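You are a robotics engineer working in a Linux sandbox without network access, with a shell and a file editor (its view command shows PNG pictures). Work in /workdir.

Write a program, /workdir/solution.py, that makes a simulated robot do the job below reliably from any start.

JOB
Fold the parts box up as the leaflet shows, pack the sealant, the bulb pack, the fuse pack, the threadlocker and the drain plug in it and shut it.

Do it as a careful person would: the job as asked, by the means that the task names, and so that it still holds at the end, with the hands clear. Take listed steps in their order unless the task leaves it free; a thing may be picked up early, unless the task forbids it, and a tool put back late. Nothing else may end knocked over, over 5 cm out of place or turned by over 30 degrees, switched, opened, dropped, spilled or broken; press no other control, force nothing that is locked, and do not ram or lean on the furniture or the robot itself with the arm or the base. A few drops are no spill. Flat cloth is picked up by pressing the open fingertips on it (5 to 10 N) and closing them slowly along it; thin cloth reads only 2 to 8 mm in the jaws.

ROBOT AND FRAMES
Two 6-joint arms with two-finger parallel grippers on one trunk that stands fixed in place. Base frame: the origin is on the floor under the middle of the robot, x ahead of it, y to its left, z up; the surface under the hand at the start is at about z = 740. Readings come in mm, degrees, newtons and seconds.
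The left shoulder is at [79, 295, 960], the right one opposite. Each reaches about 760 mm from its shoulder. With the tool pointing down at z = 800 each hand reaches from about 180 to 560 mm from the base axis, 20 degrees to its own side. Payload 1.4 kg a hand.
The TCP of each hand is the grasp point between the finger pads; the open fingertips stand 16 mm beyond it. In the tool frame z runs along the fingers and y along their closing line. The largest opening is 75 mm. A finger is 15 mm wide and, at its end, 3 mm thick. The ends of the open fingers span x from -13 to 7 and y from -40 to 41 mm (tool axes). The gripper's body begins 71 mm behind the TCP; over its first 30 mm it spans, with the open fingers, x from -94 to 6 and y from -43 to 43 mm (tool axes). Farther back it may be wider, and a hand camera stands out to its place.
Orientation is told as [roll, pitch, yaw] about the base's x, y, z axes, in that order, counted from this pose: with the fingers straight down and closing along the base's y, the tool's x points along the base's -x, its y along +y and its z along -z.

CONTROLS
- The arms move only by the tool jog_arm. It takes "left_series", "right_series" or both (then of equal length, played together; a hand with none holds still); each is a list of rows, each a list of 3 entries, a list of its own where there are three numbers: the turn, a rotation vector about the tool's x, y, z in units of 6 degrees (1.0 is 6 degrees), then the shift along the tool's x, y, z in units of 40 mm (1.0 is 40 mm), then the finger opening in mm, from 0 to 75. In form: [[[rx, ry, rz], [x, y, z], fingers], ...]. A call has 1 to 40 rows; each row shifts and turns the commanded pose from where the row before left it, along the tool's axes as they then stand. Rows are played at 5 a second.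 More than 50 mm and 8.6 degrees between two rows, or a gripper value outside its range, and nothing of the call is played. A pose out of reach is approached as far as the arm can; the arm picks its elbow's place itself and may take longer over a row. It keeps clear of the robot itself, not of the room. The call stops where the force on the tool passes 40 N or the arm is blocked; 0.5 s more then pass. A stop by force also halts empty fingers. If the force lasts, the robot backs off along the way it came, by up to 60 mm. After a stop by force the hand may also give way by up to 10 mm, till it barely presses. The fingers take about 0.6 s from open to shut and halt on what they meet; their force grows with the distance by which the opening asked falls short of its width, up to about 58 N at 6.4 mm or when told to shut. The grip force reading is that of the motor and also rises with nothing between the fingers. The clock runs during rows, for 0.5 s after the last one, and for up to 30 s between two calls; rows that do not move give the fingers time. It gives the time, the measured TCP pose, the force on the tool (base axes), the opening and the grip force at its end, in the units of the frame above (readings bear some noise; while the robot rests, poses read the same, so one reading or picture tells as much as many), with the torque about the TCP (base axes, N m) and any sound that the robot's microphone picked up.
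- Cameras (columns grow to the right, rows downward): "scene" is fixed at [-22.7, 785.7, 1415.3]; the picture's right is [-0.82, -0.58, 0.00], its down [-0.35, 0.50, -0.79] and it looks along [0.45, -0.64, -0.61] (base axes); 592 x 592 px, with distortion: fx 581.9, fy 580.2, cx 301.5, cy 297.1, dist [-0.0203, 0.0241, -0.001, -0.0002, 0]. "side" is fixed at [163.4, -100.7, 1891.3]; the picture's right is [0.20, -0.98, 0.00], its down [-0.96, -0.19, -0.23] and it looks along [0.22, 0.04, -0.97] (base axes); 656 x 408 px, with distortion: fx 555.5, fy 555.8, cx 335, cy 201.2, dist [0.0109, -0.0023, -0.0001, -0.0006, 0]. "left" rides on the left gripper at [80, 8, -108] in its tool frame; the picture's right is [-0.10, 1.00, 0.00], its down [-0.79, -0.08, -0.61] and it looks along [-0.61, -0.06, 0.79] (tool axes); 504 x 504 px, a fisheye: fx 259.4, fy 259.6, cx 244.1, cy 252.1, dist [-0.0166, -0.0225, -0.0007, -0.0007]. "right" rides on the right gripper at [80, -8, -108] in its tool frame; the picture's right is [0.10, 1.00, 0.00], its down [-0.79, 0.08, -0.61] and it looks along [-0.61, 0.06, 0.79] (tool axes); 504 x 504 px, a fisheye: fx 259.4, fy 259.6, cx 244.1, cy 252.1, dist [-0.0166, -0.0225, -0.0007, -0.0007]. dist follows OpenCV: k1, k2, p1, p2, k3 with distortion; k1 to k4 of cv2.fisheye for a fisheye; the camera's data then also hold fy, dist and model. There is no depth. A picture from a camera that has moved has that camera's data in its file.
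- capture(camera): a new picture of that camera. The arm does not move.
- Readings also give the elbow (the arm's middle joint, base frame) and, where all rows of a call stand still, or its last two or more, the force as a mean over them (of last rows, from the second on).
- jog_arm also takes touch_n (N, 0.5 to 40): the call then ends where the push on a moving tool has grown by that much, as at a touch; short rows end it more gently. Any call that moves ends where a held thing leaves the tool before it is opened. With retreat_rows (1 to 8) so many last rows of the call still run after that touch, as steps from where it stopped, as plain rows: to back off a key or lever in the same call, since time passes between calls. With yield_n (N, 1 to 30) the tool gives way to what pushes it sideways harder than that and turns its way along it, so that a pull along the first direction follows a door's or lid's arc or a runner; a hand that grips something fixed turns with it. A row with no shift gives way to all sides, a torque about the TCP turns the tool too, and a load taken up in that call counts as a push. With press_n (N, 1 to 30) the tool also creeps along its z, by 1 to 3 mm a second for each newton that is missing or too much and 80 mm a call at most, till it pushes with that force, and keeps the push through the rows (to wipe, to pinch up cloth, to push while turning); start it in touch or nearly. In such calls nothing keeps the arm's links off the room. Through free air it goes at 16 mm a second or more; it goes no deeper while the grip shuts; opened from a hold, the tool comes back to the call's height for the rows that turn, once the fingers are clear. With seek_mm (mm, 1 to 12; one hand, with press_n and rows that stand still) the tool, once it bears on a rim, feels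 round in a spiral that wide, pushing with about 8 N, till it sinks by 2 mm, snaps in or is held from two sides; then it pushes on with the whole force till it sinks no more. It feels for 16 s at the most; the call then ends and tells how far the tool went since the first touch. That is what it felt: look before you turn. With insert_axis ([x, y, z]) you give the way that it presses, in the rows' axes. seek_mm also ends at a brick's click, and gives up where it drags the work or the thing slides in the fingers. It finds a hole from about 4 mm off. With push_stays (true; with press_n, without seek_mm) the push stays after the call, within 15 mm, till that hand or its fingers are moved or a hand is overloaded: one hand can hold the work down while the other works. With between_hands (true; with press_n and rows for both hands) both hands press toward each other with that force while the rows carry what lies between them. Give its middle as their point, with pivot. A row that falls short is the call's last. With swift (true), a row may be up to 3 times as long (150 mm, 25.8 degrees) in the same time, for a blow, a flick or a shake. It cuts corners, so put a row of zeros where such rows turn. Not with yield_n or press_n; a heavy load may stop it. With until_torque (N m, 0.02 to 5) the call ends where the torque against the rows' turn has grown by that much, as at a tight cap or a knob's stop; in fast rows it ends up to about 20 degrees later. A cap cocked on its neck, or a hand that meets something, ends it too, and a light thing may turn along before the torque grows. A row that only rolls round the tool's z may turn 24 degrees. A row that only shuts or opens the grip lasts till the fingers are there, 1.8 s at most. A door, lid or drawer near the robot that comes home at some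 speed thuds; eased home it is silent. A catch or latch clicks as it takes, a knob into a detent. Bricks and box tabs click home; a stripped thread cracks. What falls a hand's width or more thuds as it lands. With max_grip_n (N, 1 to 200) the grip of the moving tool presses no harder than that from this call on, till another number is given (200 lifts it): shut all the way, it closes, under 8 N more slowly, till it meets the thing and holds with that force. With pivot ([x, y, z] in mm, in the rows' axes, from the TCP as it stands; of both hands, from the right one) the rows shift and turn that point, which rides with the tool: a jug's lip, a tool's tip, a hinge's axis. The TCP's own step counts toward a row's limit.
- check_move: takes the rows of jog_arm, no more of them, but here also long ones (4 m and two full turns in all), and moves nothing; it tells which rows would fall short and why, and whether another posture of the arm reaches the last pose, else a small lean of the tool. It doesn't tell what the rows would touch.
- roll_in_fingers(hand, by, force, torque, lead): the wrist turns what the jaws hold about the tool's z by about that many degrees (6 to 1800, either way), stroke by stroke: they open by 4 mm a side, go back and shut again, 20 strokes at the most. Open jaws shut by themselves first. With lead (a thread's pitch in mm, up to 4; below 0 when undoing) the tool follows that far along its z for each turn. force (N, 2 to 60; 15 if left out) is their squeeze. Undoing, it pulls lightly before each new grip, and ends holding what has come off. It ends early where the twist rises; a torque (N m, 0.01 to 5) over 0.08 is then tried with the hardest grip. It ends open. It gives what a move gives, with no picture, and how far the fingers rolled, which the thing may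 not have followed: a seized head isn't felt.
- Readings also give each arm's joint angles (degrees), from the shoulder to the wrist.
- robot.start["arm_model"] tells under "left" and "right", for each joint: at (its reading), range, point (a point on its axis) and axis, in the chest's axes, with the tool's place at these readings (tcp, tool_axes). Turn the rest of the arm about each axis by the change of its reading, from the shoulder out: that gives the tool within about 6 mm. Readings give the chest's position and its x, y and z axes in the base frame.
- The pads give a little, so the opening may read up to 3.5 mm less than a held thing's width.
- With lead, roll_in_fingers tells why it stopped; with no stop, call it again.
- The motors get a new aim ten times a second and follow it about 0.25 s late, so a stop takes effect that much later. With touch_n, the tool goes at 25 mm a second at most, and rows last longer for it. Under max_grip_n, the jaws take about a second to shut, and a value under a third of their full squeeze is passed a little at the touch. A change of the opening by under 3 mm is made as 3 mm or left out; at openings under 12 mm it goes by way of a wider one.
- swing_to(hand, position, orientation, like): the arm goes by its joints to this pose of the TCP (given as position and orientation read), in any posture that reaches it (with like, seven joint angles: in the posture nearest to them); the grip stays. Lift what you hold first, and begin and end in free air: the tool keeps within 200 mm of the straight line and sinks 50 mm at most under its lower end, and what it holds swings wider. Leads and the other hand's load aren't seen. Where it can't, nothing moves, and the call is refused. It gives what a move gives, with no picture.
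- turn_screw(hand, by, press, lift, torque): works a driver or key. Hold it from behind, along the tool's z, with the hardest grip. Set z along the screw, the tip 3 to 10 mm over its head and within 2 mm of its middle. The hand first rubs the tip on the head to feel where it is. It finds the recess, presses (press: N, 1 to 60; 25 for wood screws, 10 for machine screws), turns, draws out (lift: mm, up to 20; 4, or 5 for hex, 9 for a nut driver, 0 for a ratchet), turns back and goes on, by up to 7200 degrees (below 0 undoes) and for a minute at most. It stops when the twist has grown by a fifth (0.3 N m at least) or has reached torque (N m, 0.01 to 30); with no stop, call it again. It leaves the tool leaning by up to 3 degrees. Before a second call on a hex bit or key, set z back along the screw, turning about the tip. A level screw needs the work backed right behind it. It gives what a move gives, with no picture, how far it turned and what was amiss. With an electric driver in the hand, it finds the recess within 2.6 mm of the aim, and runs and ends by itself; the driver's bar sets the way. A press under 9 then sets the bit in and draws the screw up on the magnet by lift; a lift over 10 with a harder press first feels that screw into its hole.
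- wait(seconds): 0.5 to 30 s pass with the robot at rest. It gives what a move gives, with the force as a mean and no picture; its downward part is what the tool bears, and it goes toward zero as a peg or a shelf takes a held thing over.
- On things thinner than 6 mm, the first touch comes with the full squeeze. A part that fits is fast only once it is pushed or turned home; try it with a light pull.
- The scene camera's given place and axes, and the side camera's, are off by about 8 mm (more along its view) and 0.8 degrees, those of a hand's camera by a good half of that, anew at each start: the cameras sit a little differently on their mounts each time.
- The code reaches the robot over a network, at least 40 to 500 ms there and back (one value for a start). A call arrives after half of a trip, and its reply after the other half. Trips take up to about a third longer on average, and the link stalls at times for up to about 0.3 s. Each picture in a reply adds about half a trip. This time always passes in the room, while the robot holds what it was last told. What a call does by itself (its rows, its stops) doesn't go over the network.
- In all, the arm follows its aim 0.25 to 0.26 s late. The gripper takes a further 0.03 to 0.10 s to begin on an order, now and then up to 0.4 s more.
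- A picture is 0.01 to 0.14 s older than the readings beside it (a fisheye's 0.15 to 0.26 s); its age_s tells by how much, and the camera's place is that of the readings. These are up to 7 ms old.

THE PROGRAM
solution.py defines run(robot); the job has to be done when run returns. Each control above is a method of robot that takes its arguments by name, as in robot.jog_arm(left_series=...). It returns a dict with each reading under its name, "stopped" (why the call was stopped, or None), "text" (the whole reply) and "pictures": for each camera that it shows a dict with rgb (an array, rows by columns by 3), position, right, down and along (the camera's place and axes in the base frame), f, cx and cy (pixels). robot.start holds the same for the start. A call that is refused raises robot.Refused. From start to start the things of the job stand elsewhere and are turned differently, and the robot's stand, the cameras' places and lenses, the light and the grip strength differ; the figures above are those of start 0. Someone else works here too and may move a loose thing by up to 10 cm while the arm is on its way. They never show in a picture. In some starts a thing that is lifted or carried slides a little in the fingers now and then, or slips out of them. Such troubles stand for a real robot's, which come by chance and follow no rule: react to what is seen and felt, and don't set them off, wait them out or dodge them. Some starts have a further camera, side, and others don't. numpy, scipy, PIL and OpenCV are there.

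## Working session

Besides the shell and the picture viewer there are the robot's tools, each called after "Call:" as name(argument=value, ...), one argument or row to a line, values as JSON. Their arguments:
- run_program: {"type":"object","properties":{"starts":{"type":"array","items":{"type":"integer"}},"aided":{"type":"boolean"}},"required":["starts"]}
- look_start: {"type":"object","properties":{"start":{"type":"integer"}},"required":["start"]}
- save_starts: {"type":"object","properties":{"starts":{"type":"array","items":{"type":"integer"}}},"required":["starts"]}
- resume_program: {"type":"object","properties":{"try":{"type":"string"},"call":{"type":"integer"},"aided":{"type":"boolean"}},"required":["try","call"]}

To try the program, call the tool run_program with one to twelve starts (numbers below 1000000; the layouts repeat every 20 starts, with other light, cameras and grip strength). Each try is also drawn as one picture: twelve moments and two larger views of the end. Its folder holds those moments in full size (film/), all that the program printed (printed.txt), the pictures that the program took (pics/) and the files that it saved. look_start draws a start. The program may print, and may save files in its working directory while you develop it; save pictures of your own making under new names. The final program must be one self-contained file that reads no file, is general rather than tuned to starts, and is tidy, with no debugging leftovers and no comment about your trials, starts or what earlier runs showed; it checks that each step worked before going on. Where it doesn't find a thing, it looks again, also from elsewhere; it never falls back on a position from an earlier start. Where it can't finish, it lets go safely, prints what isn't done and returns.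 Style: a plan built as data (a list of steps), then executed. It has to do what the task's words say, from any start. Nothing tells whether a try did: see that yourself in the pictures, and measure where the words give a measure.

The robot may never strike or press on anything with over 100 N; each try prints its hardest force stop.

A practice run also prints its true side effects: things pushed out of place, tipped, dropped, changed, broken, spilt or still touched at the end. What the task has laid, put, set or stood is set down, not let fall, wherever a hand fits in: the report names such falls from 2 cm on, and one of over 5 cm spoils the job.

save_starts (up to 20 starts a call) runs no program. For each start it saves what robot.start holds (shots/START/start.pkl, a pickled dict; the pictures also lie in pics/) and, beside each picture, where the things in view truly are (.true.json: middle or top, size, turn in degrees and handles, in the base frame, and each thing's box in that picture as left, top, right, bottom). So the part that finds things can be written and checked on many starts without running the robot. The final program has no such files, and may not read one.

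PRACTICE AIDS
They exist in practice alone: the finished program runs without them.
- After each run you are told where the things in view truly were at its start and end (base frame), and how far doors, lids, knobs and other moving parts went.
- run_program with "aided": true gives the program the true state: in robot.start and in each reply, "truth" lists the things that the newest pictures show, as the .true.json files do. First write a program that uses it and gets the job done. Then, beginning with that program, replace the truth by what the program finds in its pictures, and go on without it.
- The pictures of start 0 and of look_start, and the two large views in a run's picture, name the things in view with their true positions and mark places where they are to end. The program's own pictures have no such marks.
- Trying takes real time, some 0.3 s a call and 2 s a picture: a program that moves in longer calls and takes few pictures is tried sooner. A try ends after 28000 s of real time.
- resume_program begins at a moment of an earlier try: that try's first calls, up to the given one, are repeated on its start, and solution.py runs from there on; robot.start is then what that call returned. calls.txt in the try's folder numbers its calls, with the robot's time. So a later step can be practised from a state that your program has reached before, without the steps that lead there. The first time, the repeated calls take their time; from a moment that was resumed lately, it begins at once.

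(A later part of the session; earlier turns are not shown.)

Call:
resume_program(
  try="046_start0",
  call=179,
  aided=true,
)

```text
start 0: the program ran to its end; ended at 437 s after 22 calls; force stops 0; side effects: kit box lid is still touched; picture: runs/047_start0/film.png
truly, at the start (base frame, mm): parts box middle [379.0, 64.0, 741.0], turned 3.0 degrees; sealant middle [486.0, -311.0, 751.0], turned 105.0 degrees; parts box inside top [379.0, 66.0, 743.0], turned 3.0 degrees; bulb pack middle [421.0, -202.0, 751.0], turned 12.0 degrees; fuse pack middle [570.0, -217.0, 749.0], turned -45.0 degrees; threadlocker middle [595.0, 478.0, 750.0], turned -70.0 degrees; drain plug middle [497.0, 384.0, 751.0], turned 11.0 degrees; parts box back wall middle [373.0, 172.0, 741.0], turned to -0.0 degrees (shut 90.0, open 0.0); parts box lid middle [367.0, 275.0, 741.0], turned to 0.0 degrees (shut 90.0, open 0.0); parts box left lid wing middle [250.0, 272.0, 741.0], turned to 0.0 degrees (shut 90.0, open 0.0); parts box left back ear middle [245.0, 164.0, 741.0], turned to 0.0 degrees (shut 90.0, open 0.0); parts box lid flap middle [362.0, 373.0, 741.0], turned to 0.0 degrees (shut 90.0, open 0.0); parts box right lid wing middle [484.0, 285.0, 741.0], turned to 0.0 degrees (shut 90.0, open 0.0); parts box right back ear middle [501.0, 179.0, 741.0], turned to 0.0 degrees (shut 90.0, open 0.0); parts box left side middle [251.0, 57.0, 741.0], turned to 0.0 degrees (shut 90.0, open 0.0); parts box right side middle [507.0, 71.0, 741.0], turned to 0.0 degrees (shut 90.0, open 0.0)
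truly, at the end (base frame, mm): parts box middle [374.0, -60.0, 742.0], turned 0.0 degrees; sealant middle [489.0, -300.0, 751.0], turned 107.0 degrees; parts box inside top [374.0, -59.0, 743.0], turned 0.0 degrees; bulb pack middle [341.0, -450.0, 751.0], turned 12.0 degrees; fuse pack middle [570.0, -217.0, 749.0], turned -45.0 degrees; threadlocker middle [595.0, 478.0, 750.0], turned -70.0 degrees; drain plug middle [497.0, 384.0, 751.0], turned 11.0 degrees; parts box lid middle [375.0, 151.0, 741.0], turned to 0.0 degrees (shut 90.0, open 0.0); parts box wall top middle [373.0, -139.0, 795.0], turned to 87.7 degrees (shut 90.0, open 0.0); parts box inner wall middle [373.0, -135.0, 769.0], turned to 91.5 degrees (shut 90.0, open 0.0); parts box front wall middle [373.0, -142.0, 768.0], turned to 89.5 degrees (shut 90.0, open 0.0); parts box lid flap middle [375.0, 248.0, 749.0], turned to 18.6 degrees (shut 90.0, open 0.0); parts box left front ear middle [301.0, -138.0, 768.0], turned to 89.6 degrees (shut 90.0, open 0.0); parts box right front ear middle [445.0, -139.0, 768.0], turned to 89.6 degrees (shut 90.0, open 0.0); parts box left lid wing middle [258.0, 155.0, 748.0], turned to 17.7 degrees (shut 90.0, open 0.0); parts box right lid wing middle [491.0, 154.0, 747.0], turned to 16.8 degrees (shut 90.0, open 0.0)
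truly, parts that move: parts box back wall turns from 90 (shut) to 0 (open) degrees: -0 at the start, -0 to -0 on the way, -0 at the end; parts box lid turns from 90 (shut) to 0 (open) degrees: 0 at the start, 0 to 0 on the way, 0 at the end; parts box left lid wing turns from 90 (shut) to 0 (open) degrees: 0 at the start, 0 to 17.7 on the way, 17.7 at the end; parts box left back ear turns from 90 (shut) to 0 (open) degrees: 0 at the start, 0 to 0 on the way, 0 at the end; parts box lid flap turns from 90 (shut) to 0 (open) degrees: 0 at the start, 0 to 18.6 on the way, 18.6 at the end; parts box right lid wing turns from 90 (shut) to 0 (open) degrees: 0 at the start, 0 to 16.8 on the way, 16.8 at the end; parts box right back ear turns from 90 (shut) to 0 (open) degrees: 0 at the start, 0 to 0 on the way, 0 at the end; parts box left side turns from 90 (shut) to 0 (open) degrees: 0 at the start, 0 to 0 on the way, 0 at the end
  pk 20 -5 [  0.8 -79.6   3.8] [3.1 1.6 0.9] 9.2 #181 {'FW': 90, 'IW': 111, 'WT': 69, 'FFE': 90, 'flap': 19, 'NFE': 90, 'NWi': 18, 'FWi': 17} [374. -60.] 0
  pk 10 -5 [  0.7 -79.4   2.8] [4.8 1.7 0.9] 9.5 #183 {}
  pk 6 -5 [  0.4 -79.4   2.9] [ 2.3  1.4 -0.6] 9.7 #185 {}
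  pk 12 -11 [  0.2 -79.2  10.6] [-3.6 -3.7  5.2] 11.3 #187 {'IW': 107, 'WT': 74}
  pk [ -0.4 -79.2   7.8] [ 4.3  1.8 -0.9] 30.2 #189 {'IW': 104, 'WT': 75}
  pk [ -1.  -79.4  59.1] [0.6 0.4 2.4] 20.2 #193 {'WT': 76, 'IW': 103}
  pk 10 [ -4.1 -79.5  53. ] [ 1.3  0.5 12. ] 20.2 #195 {'WT': 81, 'IW': 98}
  pk 20 [ -4.8 -79.3  51.5] [ 0.4  0.3 20.5] 20.2 #197 {'WT': 88, 'IW': 92}
  pk 30 [ -8.5 -81.2  47. ] [-0.8 -0.3 27.6] 20.2 #199 {}
  pk [ -0.1 -80.1  74.3] [-1.2 -0.5 -1.6] 20.2 #201 {}
```

```bash
cd /workdir; python3 - <<'E'
import pickle
log=pickle.load(open('/workdir/runs/047_start0/log.pkl','rb'))
for i in range(180,202):
    r=log[i][2]
    if log[i][0]!='capture':
        ks=[k for k in r if not k.startswith(('left','right','chest')) and k not in('text','pictures','truth','stopped','clock')]
        print(i,ks,[r[k] for k in ks],r['right_orientation'])
print(log[196][2]['text'])
E
cd dev; python3 show.py 047 right 187 201 380
```

```text
180 [] [] [-3.6, 1.4, 2.0]
182 [] [] [-3.6, 1.2, 2.0]
184 [] [] [-3.6, 1.3, 2.0]
186 [] [] [-9.3, 2.3, 1.5]
188 [] [] [0.9, 1.5, 2.1]
190 [] [] [1.0, 1.4, 2.2]
191 [] [] [2.0, -0.7, 92.0]
192 [] [] [1.5, -1.0, 92.0]
194 ['heard'] ['click, click'] [2.2, -1.2, 92.1]
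196 [] [] [2.4, -1.2, 92.2]
198 [] [] [3.2, -0.8, 92.2]
200 [] [] [1.4, -0.5, 92.5]
clock: 432.1
left_position: [367.8, 181.2, 756.5]
left_orientation: [-3.3, -40.3, -85.4]
left_contact_force: [-0.9, -0.3, 21.5]
left_mean force: [-0.21, -0.45, 20.97]
left_moment: [-0.02, 0.0, 0.03]
left_grip_width: 24.0
left_finger_force: 0.1
left_joint angles: [8.1, 30.8, 0.0, 126.1, 16.7, 50.0, -76.1]
left_elbow: [213.0, 278.1, 1187.0]
right_position: [370.3, -138.3, 809.5]
right_orientation: [2.4, -1.2, 92.2]
right_contact_force: [0.4, 0.3, 20.5]
right_mean force: [0.37, 0.44, 21.09]
right_moment: [0.07, -0.23, -0.01]
right_grip_width: 20.2
right_finger_force: 0.2
right_joint angles: [32.7, 32.5, 0.0, 102.8, 46.1, 87.8, -59.6]
right_elbow: [196.1, -211.9, 1183.1]
right joints allow a turn about the tool's z of: [190.0, -50.0]
chest position: [-0.4, -0.1, 960.0]
chest axes: [[1.0, 0.0, 0.0005], [0.0, 1.0, 0.0], [-0.0005, 0.0, 1.0]]
```

View /workdir/v/m.png

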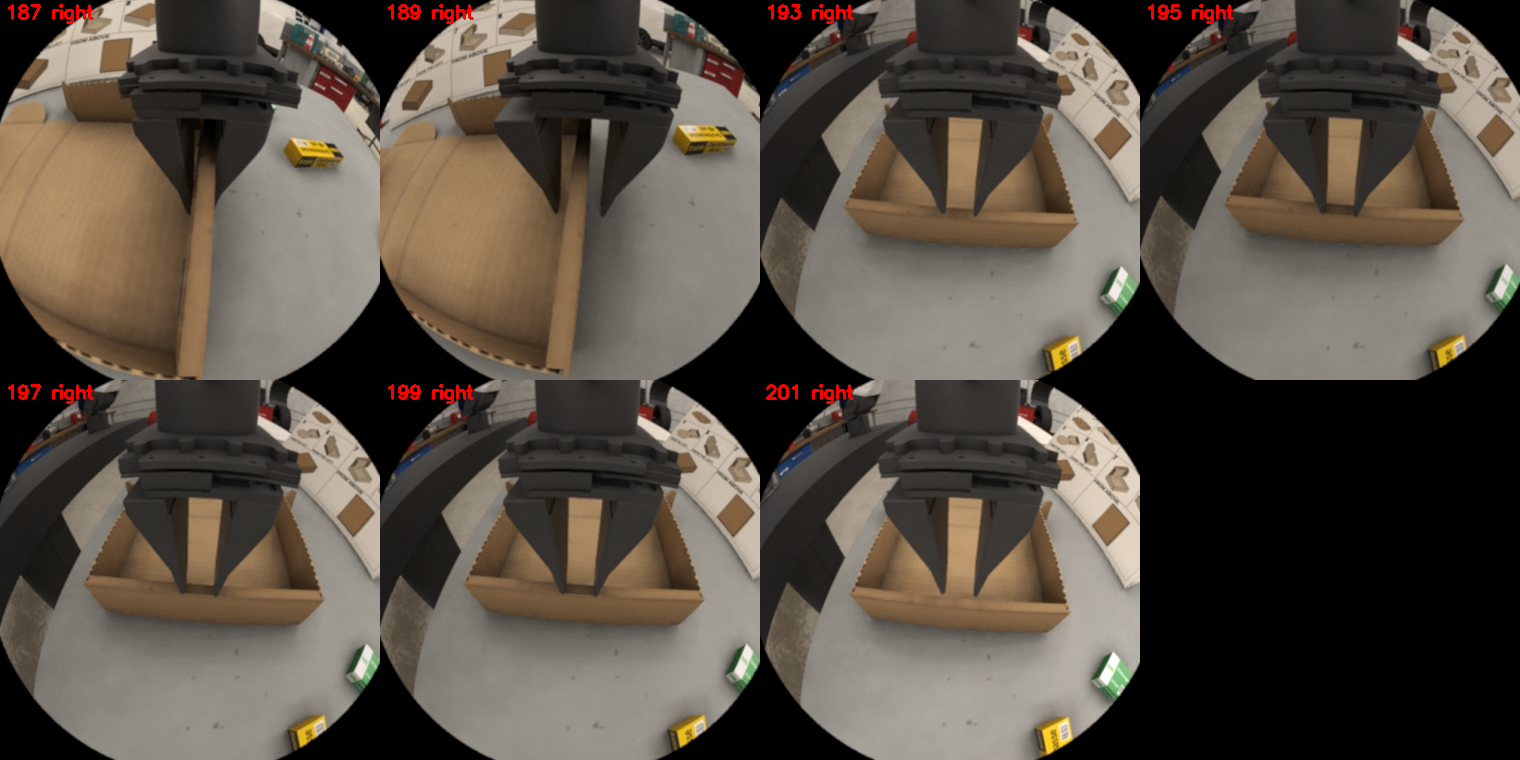

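```bash
cd /workdir; sed -i "s/r.get('sound')/r.get('heard')/; s/r\['sound'\]/r['heard']/" dev/lib.py; sed -i "s/r.get('sound','')/r.get('heard','')/" dev/tr.py; sed -i 's/reply.get("sound")/reply.get("heard")/' src/p4_motion.py
python3 - <<'E'
p='/workdir/src/p6_fold.py';s=open(p).read()
old=s[s.index("        self.peek(arm)\n        self.bench.hands.track(arm, path[-1:]"):s.index("    def roll_front")]
new='''        self.peek(arm)
        self.bench.hands.track(arm, path[-1:], within=4, still=10)
        self.peek(arm)
        self.bench.move(arm, held(70, 34), held(52, 26), step=10, rotation=7.5)
        self.bench.move(arm, held(52, 26, 22), held(52, 26, 22, 55), step=15, max_grip_n=200)

'''
s=s.replace(old,new).replace("pitch=30, last=143","pitch=30, last=130")
old=s[s.index("        self.bench.move(arm, prongs((0, -73, 22)"):s.index("    def peek")]
new='''        self.bench.move(arm, prongs((0, -55, 20), 0, 36, (-1, -3)), prongs((0, -52, 12), -3, 38, (0, -3)),
                        prongs((0, -51, 5), -5, 40, (0, -5)), step=4, still=1)

    def hook_tabs(self):
        """Squeezes the inner wall upright at its foot, then rolls the hand, which shears the tabs down into their slots."""
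        arm = self.front

        def squeezing(roll, opening, down, height=7, command=0):
            at = fingertip(-1, opening)
            pose = about(vec(0, -83, 53), X, min(0, roll + 5)) @ hand_pose((0, -83, height), 0, 0, max(roll, -5), at)
            return self.way(pose, command, (0, 0, -down), at)

        self.peek(arm)
        self.bench.move(arm, squeezing(-5, 26, 3), still=4, max_grip_n=25)
        self.peek(arm)
        self.bench.move(arm, squeezing(-5, 16, 2), still=4, max_grip_n=200)
        self.peek(arm)
        self.bench.move(arm, squeezing(-3, 10, 4, 9), still=1, max_grip_n=12)
        for roll in (-10, -15, -20):
            self.bench.move(arm, squeezing(roll, 10 - 0.6 * (roll + 5), 7, 9), rotation=3, still=1)
            self.peek(arm, roll)
        self.bench.move(arm, squeezing(-20, 25, 0, 11, 34), squeezing(0, 15, 0, 14, 50), max_grip_n=200)
        self.peek(arm)
        self.raise_hand(arm, 85)

    def press_tabs(self, x=0, press=24):
        """Presses on the wall's top until the tabs click home."""
        arm = self.front

        def on_top(z, force=0):
            return self.way(hand_pose((x, -78, z), 90), 20, (0, 0, -force))

        self.bench.travel(arm, on_top(85))
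        self.bench.move(arm, on_top(60), step=10)
        self.bench.move(arm, on_top(55), on_top(55, press), step=4, still=2)
        self.bench.move(arm, on_top(55), on_top(80), step=12)

'''
s=s.replace(old,new).replace("def roll_front(self, grip=25, along=32):","def roll_front(self, along=32):")
open(p,'w').write(s)
E
cat > solution.py <<'E'
import sys; sys.path.insert(0,'/workdir/dev')
from proto import *
def run(robot,pose=None):
    tap,b,f=begin(robot,pose);R,L=f.front,f.back
    pk=f.peek;f.peek=lambda *a:None
    def crack(arm,name,*a,**k):
        for n in range(3):
            f.break_crease(arm,name,*a,**k);f.see(arm.name,**{short(name):21})
            if f.box.angles[name]+(name=='wall top')*f.box.angles['inner wall']>11: return
        raise Trouble('flat')
    try:
        park(f,L);shift_item(b,R,(421,-202),12,(340,-450))
        f.drag([(372,-30,0)]);f.see('side');park(f,L)
        crack(R,'wall top',-20,0,15,reach=57.8,angle=54)
        crack(R,'far side',-60,90,0)
        crack(R,'near side',-60,90,0,angle=42)
        park(f,R)
        crack(L,'far wing',10,-90,0)
        crack(L,'near wing',10,-90,0,angle=42)
        crack(L,'flap',0,0,0)
        f.hold(L,0,60)
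        f.fold_over(R,'far side',-55,90,38,156,21,15);f.see('f',FS=95,FFE=-40,FBE=-40)
        f.fold_over(R,'near side',-55,90,38,156,21,15);f.see('f',NS=95,NFE=-40,NBE=-40)
        f.raise_hand(L,100);park(f,L);f.see('side');f.hold(R,0,-122)
        f.fold_ear(L,'far','back',156,3,15);f.see('b',FBE=88)
        f.fold_ear(L,'near','back',156,3);f.see('b',NBE=88)
        f.raise_hand(R,100);f.hold(L,0,235)
        f.fold_ear(R,'far','front',152,3,10);f.see('f',FFE=86)
        f.fold_ear(R,'near','front',152,3);f.see('f',NFE=86)
        f.raise_front();f.see('f',FW=50,WT=8,IW=16)
        f.roll_front();f.peek=pk;f.hook_tabs();f.see('f',FW=90,WT=90,IW=90);f.press_tabs();f.see('f')
    except Trouble as e: print('TROUBLE',e)
    finally: tap.save()
E
cd dev; python3 dry.py
```

```text
-- 
  tight left fold_ear 612 {'arm': (13, '')}
  tight left fold_ear 607 {'joint': (2, [40, 12, 123, 49, 87, 116])}
  tight left fold_ear 608 {'joint': (2, [40, 14, 125, 44, 87, 116])}
  tight left fold_ear 609 {'joint': (0, [42, 16, 135, 28, 91, 118])}
TROUBLE the left arm does not reach [254.  80. 790.]
time 233.99999999999997
```

```bash
cd /workdir; python3 - <<'E'
p='/workdir/src/p6_fold.py';s=open(p).read()
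s=s.replace("while first < rest + 55 and joints_for(arm.side, turned(first, 0).pose)[1] < 3:","while first < rest + 70 and min(joints_for(arm.side, turned(angle, 0).pose)[1] for angle in (rest, first)) < 3:")
s=s.replace("        wide, lean = min(75, 30 + first - rest)","        self.peek(arm, first)\n        wide, lean = min(75, 30 + first - rest)")
open(p,'w').write(s)
E
sed -i 's/f.hold(R,0,-122)/f.hold(R,-15,-124,45)/; s/pk=f.peek;f.peek=lambda \*a:None/pk=f.peek;f.peek=lambda *a:(print(a[1:]) if f.fake and len(a)>1 and not isinstance(a[1],str) else None)/' solution.py; cd dev; python3 dry.py
```

```text
-- 
(-40,)
(20,)
(-40,)
(8,)
(92, 0.0)
(109, 0.0)
(126, 0.0)
(143, 0.0)
  tight right track 435 {'box': (-2, '')}
(160, 0.0)
  tight right track 435 {'box': (-5, '')}
(177, 0.0)
  tight right track 435 {'box': (1, '')}
(194, 0.0)
(211, 0.0)
(228, 0.0)
(245, 0.0)
time 397.39999999999986
```

Call:
run_program(
  starts=[0],
  aided=true,
)

```text
start 0: the program ran to its end; ended at 63 s after 27 calls; force stops 0; side effects: none; picture: runs/048_start0/film.png
truly, at the start (base frame, mm): parts box middle [379.0, 64.0, 741.0], turned 3.0 degrees; sealant middle [486.0, -311.0, 751.0], turned 105.0 degrees; parts box inside top [379.0, 66.0, 743.0], turned 3.0 degrees; bulb pack middle [421.0, -202.0, 751.0], turned 12.0 degrees; fuse pack middle [570.0, -217.0, 749.0], turned -45.0 degrees; threadlocker middle [595.0, 478.0, 750.0], turned -70.0 degrees; drain plug middle [497.0, 384.0, 751.0], turned 11.0 degrees; parts box back wall middle [373.0, 172.0, 741.0], turned to -0.0 degrees (shut 90.0, open 0.0); parts box lid middle [367.0, 275.0, 741.0], turned to 0.0 degrees (shut 90.0, open 0.0); parts box left lid wing middle [250.0, 272.0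, 741.0], turned to 0.0 degrees (shut 90.0, open 0.0); parts box left back ear middle [245.0, 164.0, 741.0], turned to 0.0 degrees (shut 90.0, open 0.0); parts box lid flap middle [362.0, 373.0, 741.0], turned to 0.0 degrees (shut 90.0, open 0.0); parts box right lid wing middle [484.0, 285.0, 741.0], turned to 0.0 degrees (shut 90.0, open 0.0); parts box right back ear middle [501.0, 179.0, 741.0], turned to 0.0 degrees (shut 90.0, open 0.0); parts box left side middle [251.0, 57.0, 741.0], turned to 0.0 degrees (shut 90.0, open 0.0); parts box right side middle [507.0, 71.0, 741.0], turned to 0.0 degrees (shut 90.0, open 0.0)
truly, at the end (base frame, mm): parts box middle [374.0, -21.0, 742.0], turned 0.0 degrees; sealant middle [486.0, -311.0, 751.0], turned 105.0 degrees; parts box inside top [374.0, -19.0, 743.0], turned 0.0 degrees; bulb pack middle [340.0, -451.0, 751.0], turned 12.0 degrees; fuse pack middle [570.0, -217.0, 749.0], turned -45.0 degrees; threadlocker middle [595.0, 478.0, 750.0], turned -70.0 degrees; drain plug middle [497.0, 384.0, 751.0], turned 11.0 degrees; parts box inner wall middle [372.0, -186.0, 752.0], turned to 13.9 degrees (shut 90.0, open 0.0); parts box wall top middle [372.0, -159.0, 742.0], turned to 6.9 degrees (shut 90.0, open 0.0); parts box front wall middle [373.0, -129.0, 742.0], turned to 0.5 degrees (shut 90.0, open 0.0); parts box left front ear middle [245.0, -127.0, 742.0], turned to 0.0 degrees (shut 90.0, open 0.0); parts box right front ear middle [501.0, -129.0, 742.0], turned to 0.0 degrees (shut 90.0, open 0.0); parts box left side middle [245.0, -20.0, 742.0], turned to 0.0 degrees (shut 90.0, open 0.0); parts box lid flap middle [376.0, 289.0, 742.0], turned to 0.0 degrees (shut 90.0, open 0.0); parts box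 right side middle [502.0, -22.0, 742.0], turned to 0.0 degrees (shut 90.0, open 0.0); parts box lid middle [375.0, 190.0, 741.0], turned to -0.0 degrees (shut 90.0, open 0.0)
truly, parts that move: parts box back wall turns from 90 (shut) to 0 (open) degrees: -0 at the start, -0 to -0 on the way, -0 at the end; parts box lid turns from 90 (shut) to 0 (open) degrees: 0 at the start, 0 to 0 on the way, -0 at the end; parts box left lid wing turns from 90 (shut) to 0 (open) degrees: 0 at the start, 0 to 0 on the way, 0 at the end; parts box left back ear turns from 90 (shut) to 0 (open) degrees: 0 at the start, 0 to 0 on the way, 0 at the end; parts box lid flap turns from 90 (shut) to 0 (open) degrees: 0 at the start, 0 to 0 on the way, 0 at the end; parts box right lid wing turns from 90 (shut) to 0 (open) degrees: 0 at the start, 0 to 0 on the way, 0 at the end; parts box right back ear turns from 90 (shut) to 0 (open) degrees: 0 at the start, 0 to 0 on the way, 0 at the end; parts box left side turns from 90 (shut) to 0 (open) degrees: 0 at the start, 0 to 0 on the way, 0 at the end
#13 {} [375. -11.] 1
#15 {} [373. -25.] 0
#17 {} [372. -30.] 0
#19 {}
#27 {'IW': 14, 'WT': 7} [374. -21.] 0
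TROUBLE the right arm does not reach [503. -80. 791.]
```

```bash
cd /workdir; sed -i "s/crack(R,'far side',-60,90,0)/crack(R,'far side',-60,90,15)/; s/f.drag(\[(372,-30,0)\])/f.drag([(372,-38,0)])/" solution.py; sed -i 's/        for x,y,yaw in goals:/        for x,y,yaw in goals:/' dev/proto.py; cd dev; python3 dry.py | grep -v '^('; sed 's/(372,-38,0)/(376,-20,0)/' ../solution.py > /tmp/s2.py; S=/tmp/s2.py python3 dry.py | grep -v '^('
```

```text
-- 
  tight right track 435 {'box': (-2, '')}
  tight right track 435 {'box': (-5, '')}
  tight right track 435 {'box': (1, '')}
time 399.0
-- 
  tight right track 435 {'box': (-2, '')}
  tight right track 435 {'box': (-5, '')}
  tight right track 435 {'box': (1, '')}
time 399.3999999999999
```

Call:
run_program(
  starts=[0],
  aided=true,
)

```text
start 0: the program ran to its end; ended at 440 s after 178 calls; force stops 0; side effects: kit box lid is still touched; picture: runs/049_start0/film.png
truly, at the start (base frame, mm): parts box middle [379.0, 64.0, 741.0], turned 3.0 degrees; sealant middle [486.0, -311.0, 751.0], turned 105.0 degrees; parts box inside top [379.0, 66.0, 743.0], turned 3.0 degrees; bulb pack middle [421.0, -202.0, 751.0], turned 12.0 degrees; fuse pack middle [570.0, -217.0, 749.0], turned -45.0 degrees; threadlocker middle [595.0, 478.0, 750.0], turned -70.0 degrees; drain plug middle [497.0, 384.0, 751.0], turned 11.0 degrees; parts box back wall middle [373.0, 172.0, 741.0], turned to -0.0 degrees (shut 90.0, open 0.0); parts box lid middle [367.0, 275.0, 741.0], turned to 0.0 degrees (shut 90.0, open 0.0); parts box left lid wing middle [250.0, 272.0, 741.0], turned to 0.0 degrees (shut 90.0, open 0.0); parts box left back ear middle [245.0, 164.0, 741.0], turned to 0.0 degrees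 (shut 90.0, open 0.0); parts box lid flap middle [362.0, 373.0, 741.0], turned to 0.0 degrees (shut 90.0, open 0.0); parts box right lid wing middle [484.0, 285.0, 741.0], turned to 0.0 degrees (shut 90.0, open 0.0); parts box right back ear middle [501.0, 179.0, 741.0], turned to 0.0 degrees (shut 90.0, open 0.0); parts box left side middle [251.0, 57.0, 741.0], turned to 0.0 degrees (shut 90.0, open 0.0); parts box right side middle [507.0, 71.0, 741.0], turned to 0.0 degrees (shut 90.0, open 0.0)
truly, at the end (base frame, mm): parts box middle [373.0, -31.0, 742.0], turned -1.0 degrees; sealant middle [486.0, -311.0, 751.0], turned 105.0 degrees; parts box inside top [373.0, -30.0, 743.0], turned -1.0 degrees; bulb pack middle [340.0, -451.0, 751.0], turned 12.0 degrees; fuse pack middle [570.0, -217.0, 749.0], turned -45.0 degrees; threadlocker middle [595.0, 478.0, 750.0], turned -70.0 degrees; drain plug middle [497.0, 384.0, 751.0], turned 11.0 degrees; parts box lid middle [376.0, 180.0, 741.0], turned to 0.0 degrees (shut 90.0, open 0.0); parts box wall top middle [371.0, -110.0, 795.0], turned to 89.4 degrees (shut 90.0, open 0.0); parts box inner wall middle [371.0, -106.0, 769.0], turned to 89.8 degrees (shut 90.0, open 0.0); parts box front wall middle [371.0, -113.0, 768.0], turned to 89.5 degrees (shut 90.0, open 0.0); parts box lid flap middle [377.0, 277.0, 749.0], turned to 19.6 degrees (shut 90.0, open 0.0); parts box left front ear middle [299.0, -109.0, 768.0], turned to 89.6 degrees (shut 90.0, open 0.0); parts box right front ear middle [443.0, -111.0, 767.0], turned to 89.6 degrees (shut 90.0, open 0.0); parts box right lid wing middle [492.0, 181.0, 747.0], turned to 16.4 degrees (shut 90.0, open 0.0); parts box left lid wing middle [259.0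, 185.0, 748.0], turned to 17.3 degrees (shut 90.0, open 0.0)
truly, parts that move: parts box back wall turns from 90 (shut) to 0 (open) degrees: -0 at the start, -1.1 to 0.2 on the way, -0 at the end; parts box lid turns from 90 (shut) to 0 (open) degrees: 0 at the start, 0 to 1.1 on the way, 0 at the end; parts box left lid wing turns from 90 (shut) to 0 (open) degrees: 0 at the start, 0 to 42 on the way, 17.3 at the end; parts box left back ear turns from 90 (shut) to 0 (open) degrees: 0 at the start, -71.3 to 155.7 on the way, 87.1 at the end; parts box lid flap turns from 90 (shut) to 0 (open) degrees: 0 at the start, 0 to 42.2 on the way, 19.6 at the end; parts box right lid wing turns from 90 (shut) to 0 (open) degrees: 0 at the start, 0 to 40.4 on the way, 16.4 at the end; parts box right back ear turns from 90 (shut) to 0 (open) degrees: 0 at the start, -72.6 to 154.5 on the way, 85.5 at the end; parts box left side turns from 90 (shut) to 0 (open) degrees: 0 at the start, 0 to 158.7 on the way, 91.9 at the end
#13 {} [375. -17.] 1
#15 {} [373. -32.] 0
#17 {} [372. -37.] 0
#19 {}
#27 {'IW': 15, 'WT': 6} [373. -27.] 0
#34 {'FS': 14} [371. -26.] -1
#41 {'NS': 16} [372. -26.] -1
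#49 {'FWi': 16} [371. -26.] 0
#56 {'NWi': 17} [373. -27.] -1
#63 {'flap': 20} [372. -33.] -1
#74 {'FFE': -38, 'FS': 95, 'FBE': -41} [371. -33.] -1
#82 {'NFE': -40, 'NS': 95, 'NBE': -40} [372. -33.] -1
#85 {}
#98 {'FBE': 86, 'FS': 92}
#107 {'NBE': 87, 'NS': 92}
#121 {'FFE': 87}
#130 {'NFE': 86}
#139 {'IW': 18, 'FW': 49, 'NFE': 87}
  pk [  0.2 -67.1   1.7] [-3.2 -1.8  5.1] 39.2 #158 {'IW': 50, 'FW': 88, 'WT': 96, 'FFE': 90, 'NFE': 90}
  pk [  0.1 -69.6   4.3] [ 0.9 -0.3 -0.4] 27.0 #160 {'IW': 75, 'FW': 90, 'WT': 87}
  pk [  0.3 -76.7   6.4] [ 3.6 -0.2  3. ] 8.9 #162 {'IW': 112, 'WT': 68}
  pk -10 [  0.7 -77.9   4.6] [-3.9 -5.7  5.9] 11.9 #165 {'IW': 104, 'WT': 76}
  pk -15 [  1.1 -79.3   6.9] [-3.6 -6.9  8.3] 14.9 #167 {}
  pk -20 [  1.2 -80.9   8.5] [-4.2 -6.7  8.7] 18.6 #169 {}
  pk [ -0.8 -75.6  11.4] [ 4.7  2.3 -2.1] 50.5 #171 {'IW': 102, 'WT': 77}
#173 {} [373. -31.] -1
   SOUND 176 click, click
#178 {'WT': 89, 'IW': 90}
```

```bash
cd /workdir; cp solution.py dev/full1.py; cat > solution.py <<'E'
import sys; sys.path.insert(0,'/workdir/dev')
from proto import *
def run(robot,pose=None):
    tap,b,f=resume(robot,'049',177);R,L=f.front,f.back
    f.box.angles.update({'wall top':90,'inner wall':90})
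    try:
        f.raise_hand(L,90);park(f,L);f.see('side');f.hold(R,0,135,30,above=95)
        f.fold_over(L,'far wing',25,-90,38,162,21,15);f.see('b',FWi=95)
        f.fold_over(L,'near wing',25,-90,38,162,21,15);f.see('b',NWi=95)
    except Trouble as e: print('TROUBLE',e)
    finally: tap.save()
E
cd dev; python3 dry.py
```

```text
-- 
time 51.7
```

Call:
resume_program(
  try="049_start0",
  call=177,
  aided=true,
)

```text
start 0: the program ran to its end; ended at 524 s after 30 calls; force stops 0; side effects: kit box back is still touched; kit box lid is still touched; picture: runs/050_start0/film.png
truly, at the start (base frame, mm): parts box middle [379.0, 64.0, 741.0], turned 3.0 degrees; sealant middle [486.0, -311.0, 751.0], turned 105.0 degrees; parts box inside top [379.0, 66.0, 743.0], turned 3.0 degrees; bulb pack middle [421.0, -202.0, 751.0], turned 12.0 degrees; fuse pack middle [570.0, -217.0, 749.0], turned -45.0 degrees; threadlocker middle [595.0, 478.0, 750.0], turned -70.0 degrees; drain plug middle [497.0, 384.0, 751.0], turned 11.0 degrees; parts box back wall middle [373.0, 172.0, 741.0], turned to -0.0 degrees (shut 90.0, open 0.0); parts box lid middle [367.0, 275.0, 741.0], turned to 0.0 degrees (shut 90.0, open 0.0); parts box left lid wing middle [250.0, 272.0, 741.0], turned to 0.0 degrees (shut 90.0, open 0.0); parts box left back ear middle [245.0, 164.0, 741.0], turned to 0.0 degrees (shut 90.0, open 0.0); parts box lid flap middle [362.0, 373.0, 741.0], turned to 0.0 degrees (shut 90.0, open 0.0); parts box right lid wing middle [484.0, 285.0, 741.0], turned to 0.0 degrees (shut 90.0, open 0.0); parts box right back ear middle [501.0, 179.0, 741.0], turned to 0.0 degrees (shut 90.0, open 0.0); parts box left side middle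 [251.0, 57.0, 741.0], turned to 0.0 degrees (shut 90.0, open 0.0); parts box right side middle [507.0, 71.0, 741.0], turned to 0.0 degrees (shut 90.0, open 0.0)
truly, at the end (base frame, mm): parts box middle [373.0, -31.0, 742.0], turned -1.0 degrees; sealant middle [486.0, -311.0, 751.0], turned 105.0 degrees; bulb pack middle [340.0, -451.0, 751.0], turned 12.0 degrees; fuse pack middle [570.0, -217.0, 749.0], turned -45.0 degrees; threadlocker middle [595.0, 478.0, 750.0], turned -70.0 degrees; drain plug middle [497.0, 384.0, 751.0], turned 11.0 degrees; parts box back wall middle [374.0, 77.0, 741.0], turned to -0.0 degrees (shut 90.0, open 0.0); parts box lid middle [376.0, 180.0, 741.0], turned to 0.1 degrees (shut 90.0, open 0.0); parts box left back ear middle [302.0, 49.0, 768.0], turned to 87.0 degrees (shut 90.0, open 0.0); parts box right back ear middle [446.0, 48.0, 768.0], turned to 85.5 degrees (shut 90.0, open 0.0); parts box left lid wing middle [259.0, 185.0, 748.0], turned to 17.2 degrees (shut 90.0, open 0.0); parts box lid flap middle [377.0, 277.0, 749.0], turned to 19.6 degrees (shut 90.0, open 0.0); parts box right lid wing middle [492.0, 182.0, 747.0], turned to 16.4 degrees (shut 90.0, open 0.0); parts box left side middle [271.0, -30.0, 768.0], turned to 90.1 degrees (shut 90.0, open 0.0); parts box right side middle [474.0, -33.0, 768.0], turned to 91.0 degrees (shut 90.0, open 0.0); parts box inner wall middle [371.0, -106.0, 769.0], turned to 89.8 degrees (shut 90.0, open 0.0)
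truly, parts that move: parts box back wall turns from 90 (shut) to 0 (open) degrees: -0 at the start, -1.1 to 0.2 on the way, -0 at the end; parts box lid turns from 90 (shut) to 0 (open) degrees: 0 at the start, 0 to 1.1 on the way, 0.1 at the end; parts box left lid wing turns from 90 (shut) to 0 (open) degrees: 0 at the start, 0 to 42 on the way, 17.2 at the end; parts box left back ear turns from 90 (shut) to 0 (open) degrees: 0 at the start, -71.3 to 155.7 on the way, 87 at the end; parts box lid flap turns from 90 (shut) to 0 (open) degrees: 0 at the start, 0 to 42.2 on the way, 19.6 at the end; parts box right lid wing turns from 90 (shut) to 0 (open) degrees: 0 at the start, 0 to 40.4 on the way, 16.4 at the end; parts box right back ear turns from 90 (shut) to 0 (open) degrees: 0 at the start, -72.6 to 154.5 on the way, 85.5 at the end; parts box left side turns from 90 (shut) to 0 (open) degrees: 0 at the start, 0 to 158.7 on the way, 90.1 at the end
#180 {'WT': 89, 'IW': 90, 'FW': 90, 'NFE': 90, 'FFE': 90, 'NS': 90, 'FS': 91, 'NBE': 87, 'FBE': 86} [373. -31.] -1
  pk far wing [ 52.9 231.5  56.8] [ 1.6  0.9 -1. ] 56.4 #187 {'FWi': 16, 'flap': 20, 'NWi': 17}
  pk far wing [  4.1 235.2  25.9] [3.3 2.  0.3] 56.4 #189 {}
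  pk far wing [-23.7 238.8  10.6] [2.2 0.8 2.3] 56.4 #191 {}
  pk far wing [-23.7 238.8  10.6] [2.2 0.8 2.3] 56.4 #193 {}
#195 {}
  pk near wing [  6.5 234.9  64.4] [-2.7 -0.1  1.9] 56.4 #199 {}
  pk near wing [ 28.2 244.7  51.5] [-0.6  0.3  0.4] 56.4 #201 {}
  pk near wing [ 45.8 251.3  45.9] [-3.5  0.   1.8] 56.4 #203 {}
  pk near wing [ 45.8 251.3  45.9] [-3.5  0.   1.8] 56.4 #205 {}
#207 {}
```

```bash
cd /workdir/dev; python3 tr.py 050 180 200; python3 tr.py 049 66 72; python3 show.py 050 left 186 207 380
```

```text
181 r 6 tip [375.3 109.5  96.6] F [-5.6, -5.9, 0.2] w 24.6 0.0  
182 r 5 tip [374.  109.5  13.8] F [1.1, 2.2, 2.3] w 24.6 0.1  
183 r 7 tip [369.9 104.   -2.4] F [-0.7, -1.4, 23.0] w 24.3 0.1  
184 l 25 tip [529.4 202.2 114.4] F [-6.5, -1.5, -0.4] w 56.4 0.0  
185 l 3 tip [536.3 194.4  71.5] F [0.0, 0.1, 2.5] w 56.4 0.1  
186 l 20 tip [429.9 199.5  56.8] F [1.6, 0.9, -1.0] w 56.4 0.0  
188 l 3 tip [381.2 204.1  25.9] F [3.3, 2.0, 0.3] w 56.4 0.1  
190 l 3 tip [353.4 208.2  10.6] F [2.2, 0.8, 2.3] w 56.4 0.1  
194 l 16 tip [489.6 206.6 130.5] F [-3.5, -1.1, -1.5] w 56.4 0.1  
196 l 17 tip [288.9 202.4  79.8] F [2.7, 0.8, -0.5] w 56.4 0.0  
197 l 3 tip [293.8 194.   37.2] F [0.5, 2.5, 1.4] w 56.4 0.1  
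198 l 20 tip [383.6 203.7  64.4] F [-2.7, -0.1, 1.9] w 56.4 0.1  
200 l 3 tip [405.5 213.1  51.5] F [-0.6, 0.3, 0.4] w 56.4 0.1  
66 l 6 tip [365.3  27.5  -0.1] F [-0.5, 0.5, 22.3] w 25.4 0.1  
67 r 18 tip [506.1 -86.3  53.3] F [-4.3, -0.2, 1.0] w 56.7 0.1  
68 r 3 tip [506.1 -85.    9.8] F [0.8, 0.2, 1.0] w 56.7 0.0  
69 r 20 tip [424.7 -85.6  30.1] F [6.6, -0.4, 2.8] w 57.0 1.4  
70 r 4 tip [409.8 -87.5  19.5] F [5.1, -0.1, 14.4] w 57.0 2.2  
71 r 3 tip [405.7 -88.4  14.9] F [7.4, -0.7, 21.1] w 57.2 2.7  
```

View /workdir/v/m.png

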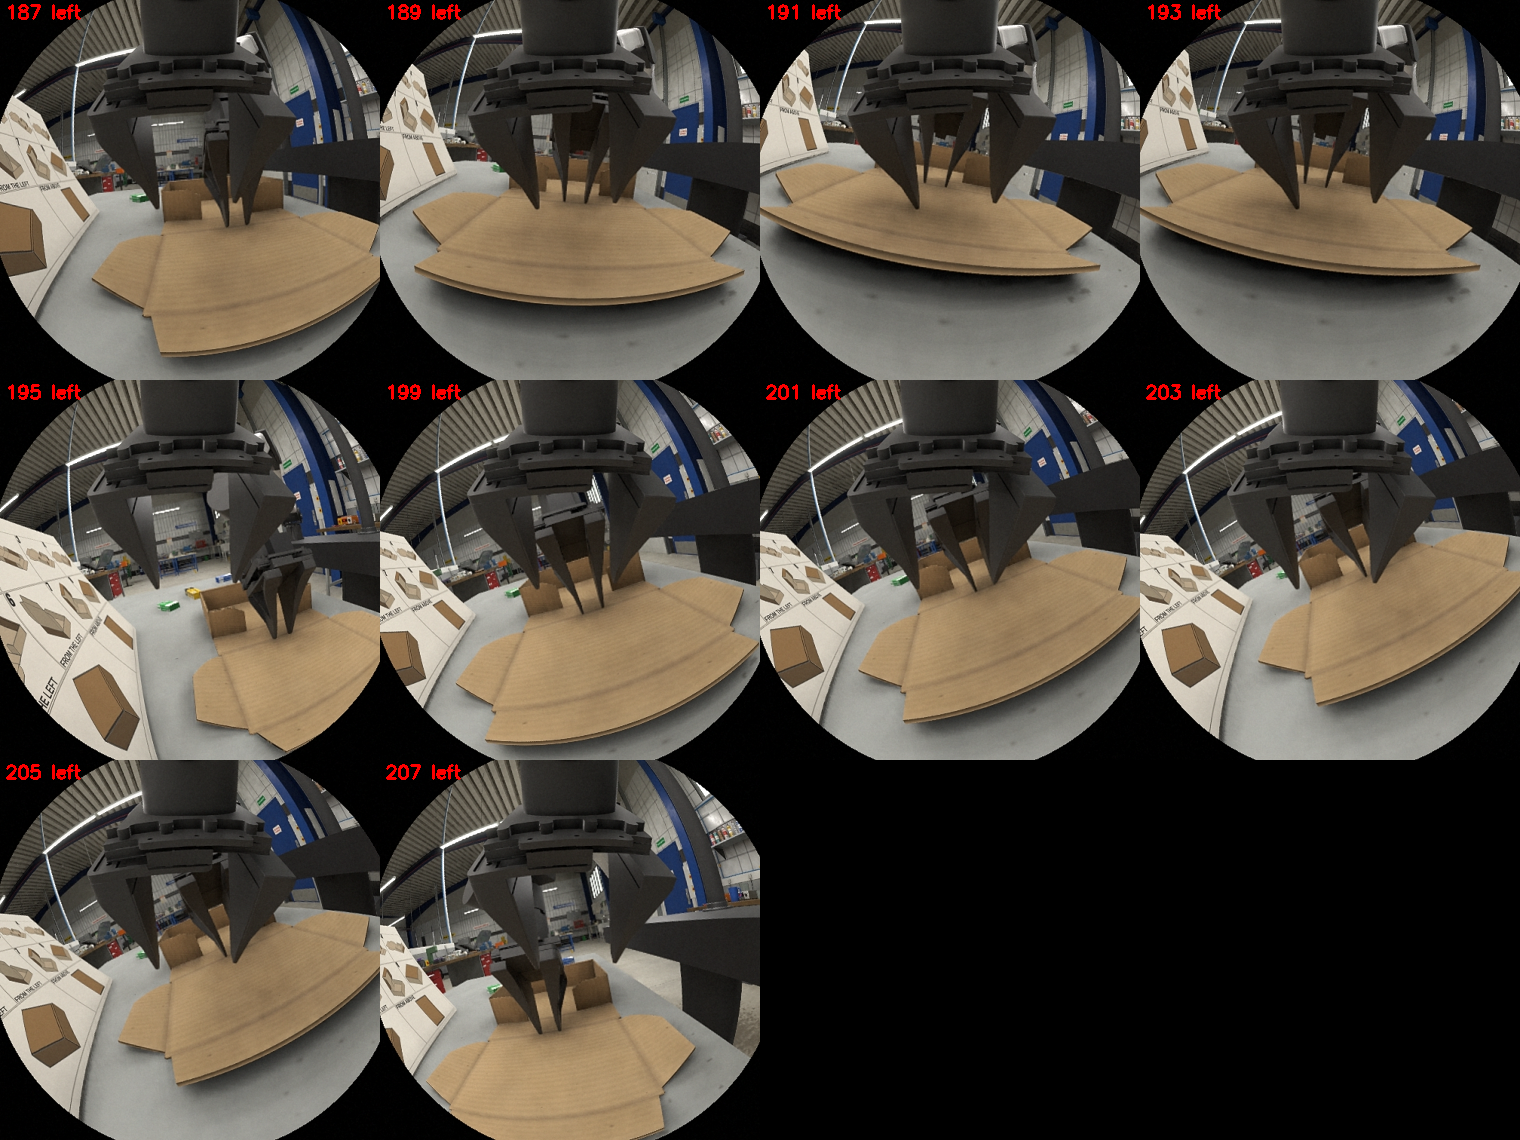

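```bash
cd /workdir/dev; python3 - <<'E'
from lib import *
log=pickle.load(open('/workdir/runs/050_start0/log.pkl','rb'))
for i,(n,k,r) in enumerate(log):
    if n=='jog_arm' and i>105:
        for h in SIDE:
            if h+'_series' in k and h=='left' or r['stopped'] and h=='right':
                S=k['extra']['arms'][h]['sent'];T=read_pose(r,h)
                print(i,h,len(k.get(h+'_series',[])),S[:3,3]-T[:3,3],turn_of(S[:3,:3]@T[:3,:3].T),r['stopped'],[x for x in r if 'reach' in x or 'short' in x])
print(log[178][2]['text'][:1500])
E
tail -32 ../runs/050_start0/calls.txt | cut -c1-150 | head -12
```

```text
106 left 3 [ 2.5 -1.5  7.7] [-0.9 -0.4  0.2] None []
109 left 37 [1.2 1.6 3.7] [-0.4 -0.8  0. ] None []
110 left 4 [-3.5  2.3 -3.4] [-0.3  0.8  0.1] None []
111 left 7 [-43.1  27.2 -37. ] [ 8.5  8.2 -0.1] None []
155 right 1 [ -8.8  -5.6 -24.4] [-1.8  1.5 -0.1] stopped in row 1 (right hand): the held thing left the tool; the commanded pose is now the measured one []
178 left 9 [-19.9   6.2 -37.2] [ 8.3  6.7 -0.3] None []
179 left 24 [ -7.9  -5.2 -11.7] [9.5 7.1 0.4] None []
184 left 25 [-22.9   7.5 -61.7] [ 8.2  7.5 -1.2] None []
185 left 3 [-37.8  15.4 -67.4] [ 8.4  9.  -0.4] None []
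186 left 20 [-33.5  19.9 -43.1] [ 9.3  7.4 -0.6] None []
188 left 3 [-45.7  25.  -42.3] [ 9.4  9.3 -0.3] None []
190 left 3 [-56.1  27.7 -36.9] [ 9.9 10.9 -0.4] None []
194 left 16 [-21.3   7.4 -45.6] [ 8.2  6.6 -0.3] None []
196 left 17 [-32.8  14.  -24. ] [ 8.2  7.6 -0.2] None []
197 left 3 [-41.9  22.5 -29.2] [ 8.7  9.  -0.3] None []
198 left 20 [-33.3  18.8 -40.6] [ 9.2  8.6 -0.3] None []
200 left 3 [-31.8  20.7 -41.3] [ 9.3  7.6 -0.7] None []
202 left 3 [-32.   21.3 -42.8] [ 9.2  7.4 -0.9] None []
206 left 15 [-23.7  11.1 -25.6] [ 8.2  7.1 -0.4] None []
clock: 441.9
left_position: [398.9, 199.6, 889.7]
left_orientation: [9.2, -49.2, -94.6]
left_contact_force: [-0.2, -1.8, -4.0]
left_moment: [0.05, -0.05, 0.02]
left_grip_width: 23.5
left_finger_force: 0.0
left_joint angles: [0.6, 13.7, 0.0, 116.7, 40.2, 40.8, -85.6]
left_elbow: [143.0, 299.2, 1215.9]
right_position: [372.1, -107.1, 836.5]
right_orientation: [1.1, -0.5, 91.7]
right_contact_force: [-0.3, -0.3, -1.5]
right_moment: [0.06, -0.05, -0.03]
right_grip_width: 20.5
right_finger_force: 0.0
right_joint angles: [36.9, 33.0, 0.0, 95.2, 52.4, 89.0, -54.8]
right_elbow: [191.0, -201.8, 1181.1]
left joints allow a turn about the tool's z of: [30.0, -210.0]
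chest position: [0.1, -0.1, 960.0]
chest axes: [[1.0, 0.0, 0.0], [0.0, 1.0, 0.0], [0.0, 0.0, 1.0]]
176 437.4 s jog_arm
177 439.3 s jog_arm
178 441.9 s jog_arm
179 447.5 s jog_arm
180 447.8 s capture
181 449.8 s jog_arm
182 451.6 s jog_arm
183 453.7 s jog_arm
184 459.5 s jog_arm
185 460.9 s jog_arm
186 465.6 s jog_arm
187 465.9 s capture
```

```bash
cd /workdir; python3 - <<'E'
p='/workdir/src/p4_motion.py';s=open(p).read()
old=s[s.index("    def move(self, paths"):s.index("    def track")]
new='''    def play(self, queues, **options):
        """Plays up to 40 commands an arm. Gives why it was cut short, if it was."""
        series = {arm.name + "_series": [arm.row(*command) for command in queue] for arm, queue in queues.items()}
        reply = self.robot.jog_arm(**series, **options)
        self.note(reply)
        why = reply["stopped"] or next((str(reply[key]) for key in reply if "out of reach" in key), None)
        if why:                                         # the robot now aims both arms at where they are
            for arm in self.arms.values():
                wanted, arm.sent = arm.sent, read_pose(reply, arm.name)
                if arm not in queues and arm.lean.any():
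                    self.waiting = {arm: arm.way_back(wanted, arm.opening)}
            if self.waiting:
                waiting, self.waiting = self.waiting, None
                self.play(waiting)
        return why

    def move(self, paths, step=8.0, rotation=5.0, still=0, **options):
        """Takes each arm along its waypoints, `step` mm a row, then stands for `still` rows."""
        queues = {arm: arm.commands(ways, step, rotation) for arm, ways in paths.items()}
        while any(queues.values()):
            count = max(map(len, queues.values())) + still
            queues, still = {arm: queue + queue[-1:] * (count - len(queue)) for arm, queue in queues.items()}, 0
            why = self.play({arm: queue[:40] for arm, queue in queues.items()}, **options)
            row = re.search(r"row (\\d+)", why or "")
            if not why:
                queues = {arm: queue[40:] for arm, queue in queues.items()}
            elif "left the tool" in why and row:
                done = int(row[1])
                queues = {arm: arm.way_back(*queue[done - 1]) + queue[done:] for arm, queue in queues.items()}
            else:
                for arm in queues:
                    arm.aim, arm.lean, arm.heading = arm.pose, np.zeros(6), np.zeros(6)
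                raise Trouble(f"a move was cut short: {why}")

'''
s=s.replace(old,new).replace('''        self.heard = ""
''','''        self.heard = ""
        self.waiting = None
''').replace('''    def row(self, pose, fingers):''','''    def way_back(self, pose, fingers):
        return [(part, float(fingers)) for part in between(self.sent, pose, steps_between(self.sent, pose, 20, 4))]

    def row(self, pose, fingers):''')
open(p,'w').write(s)
p='/workdir/solution.py';s=open(p).read()
s=s.replace("    try:\n","    if not f.fake: L.sent=read_pose(tap.log[155][2],'left')\n    try:\n",1)
open(p,'w').write(s)
E
cd dev; python3 dry.py
```

```text
-- 
time 51.7
```

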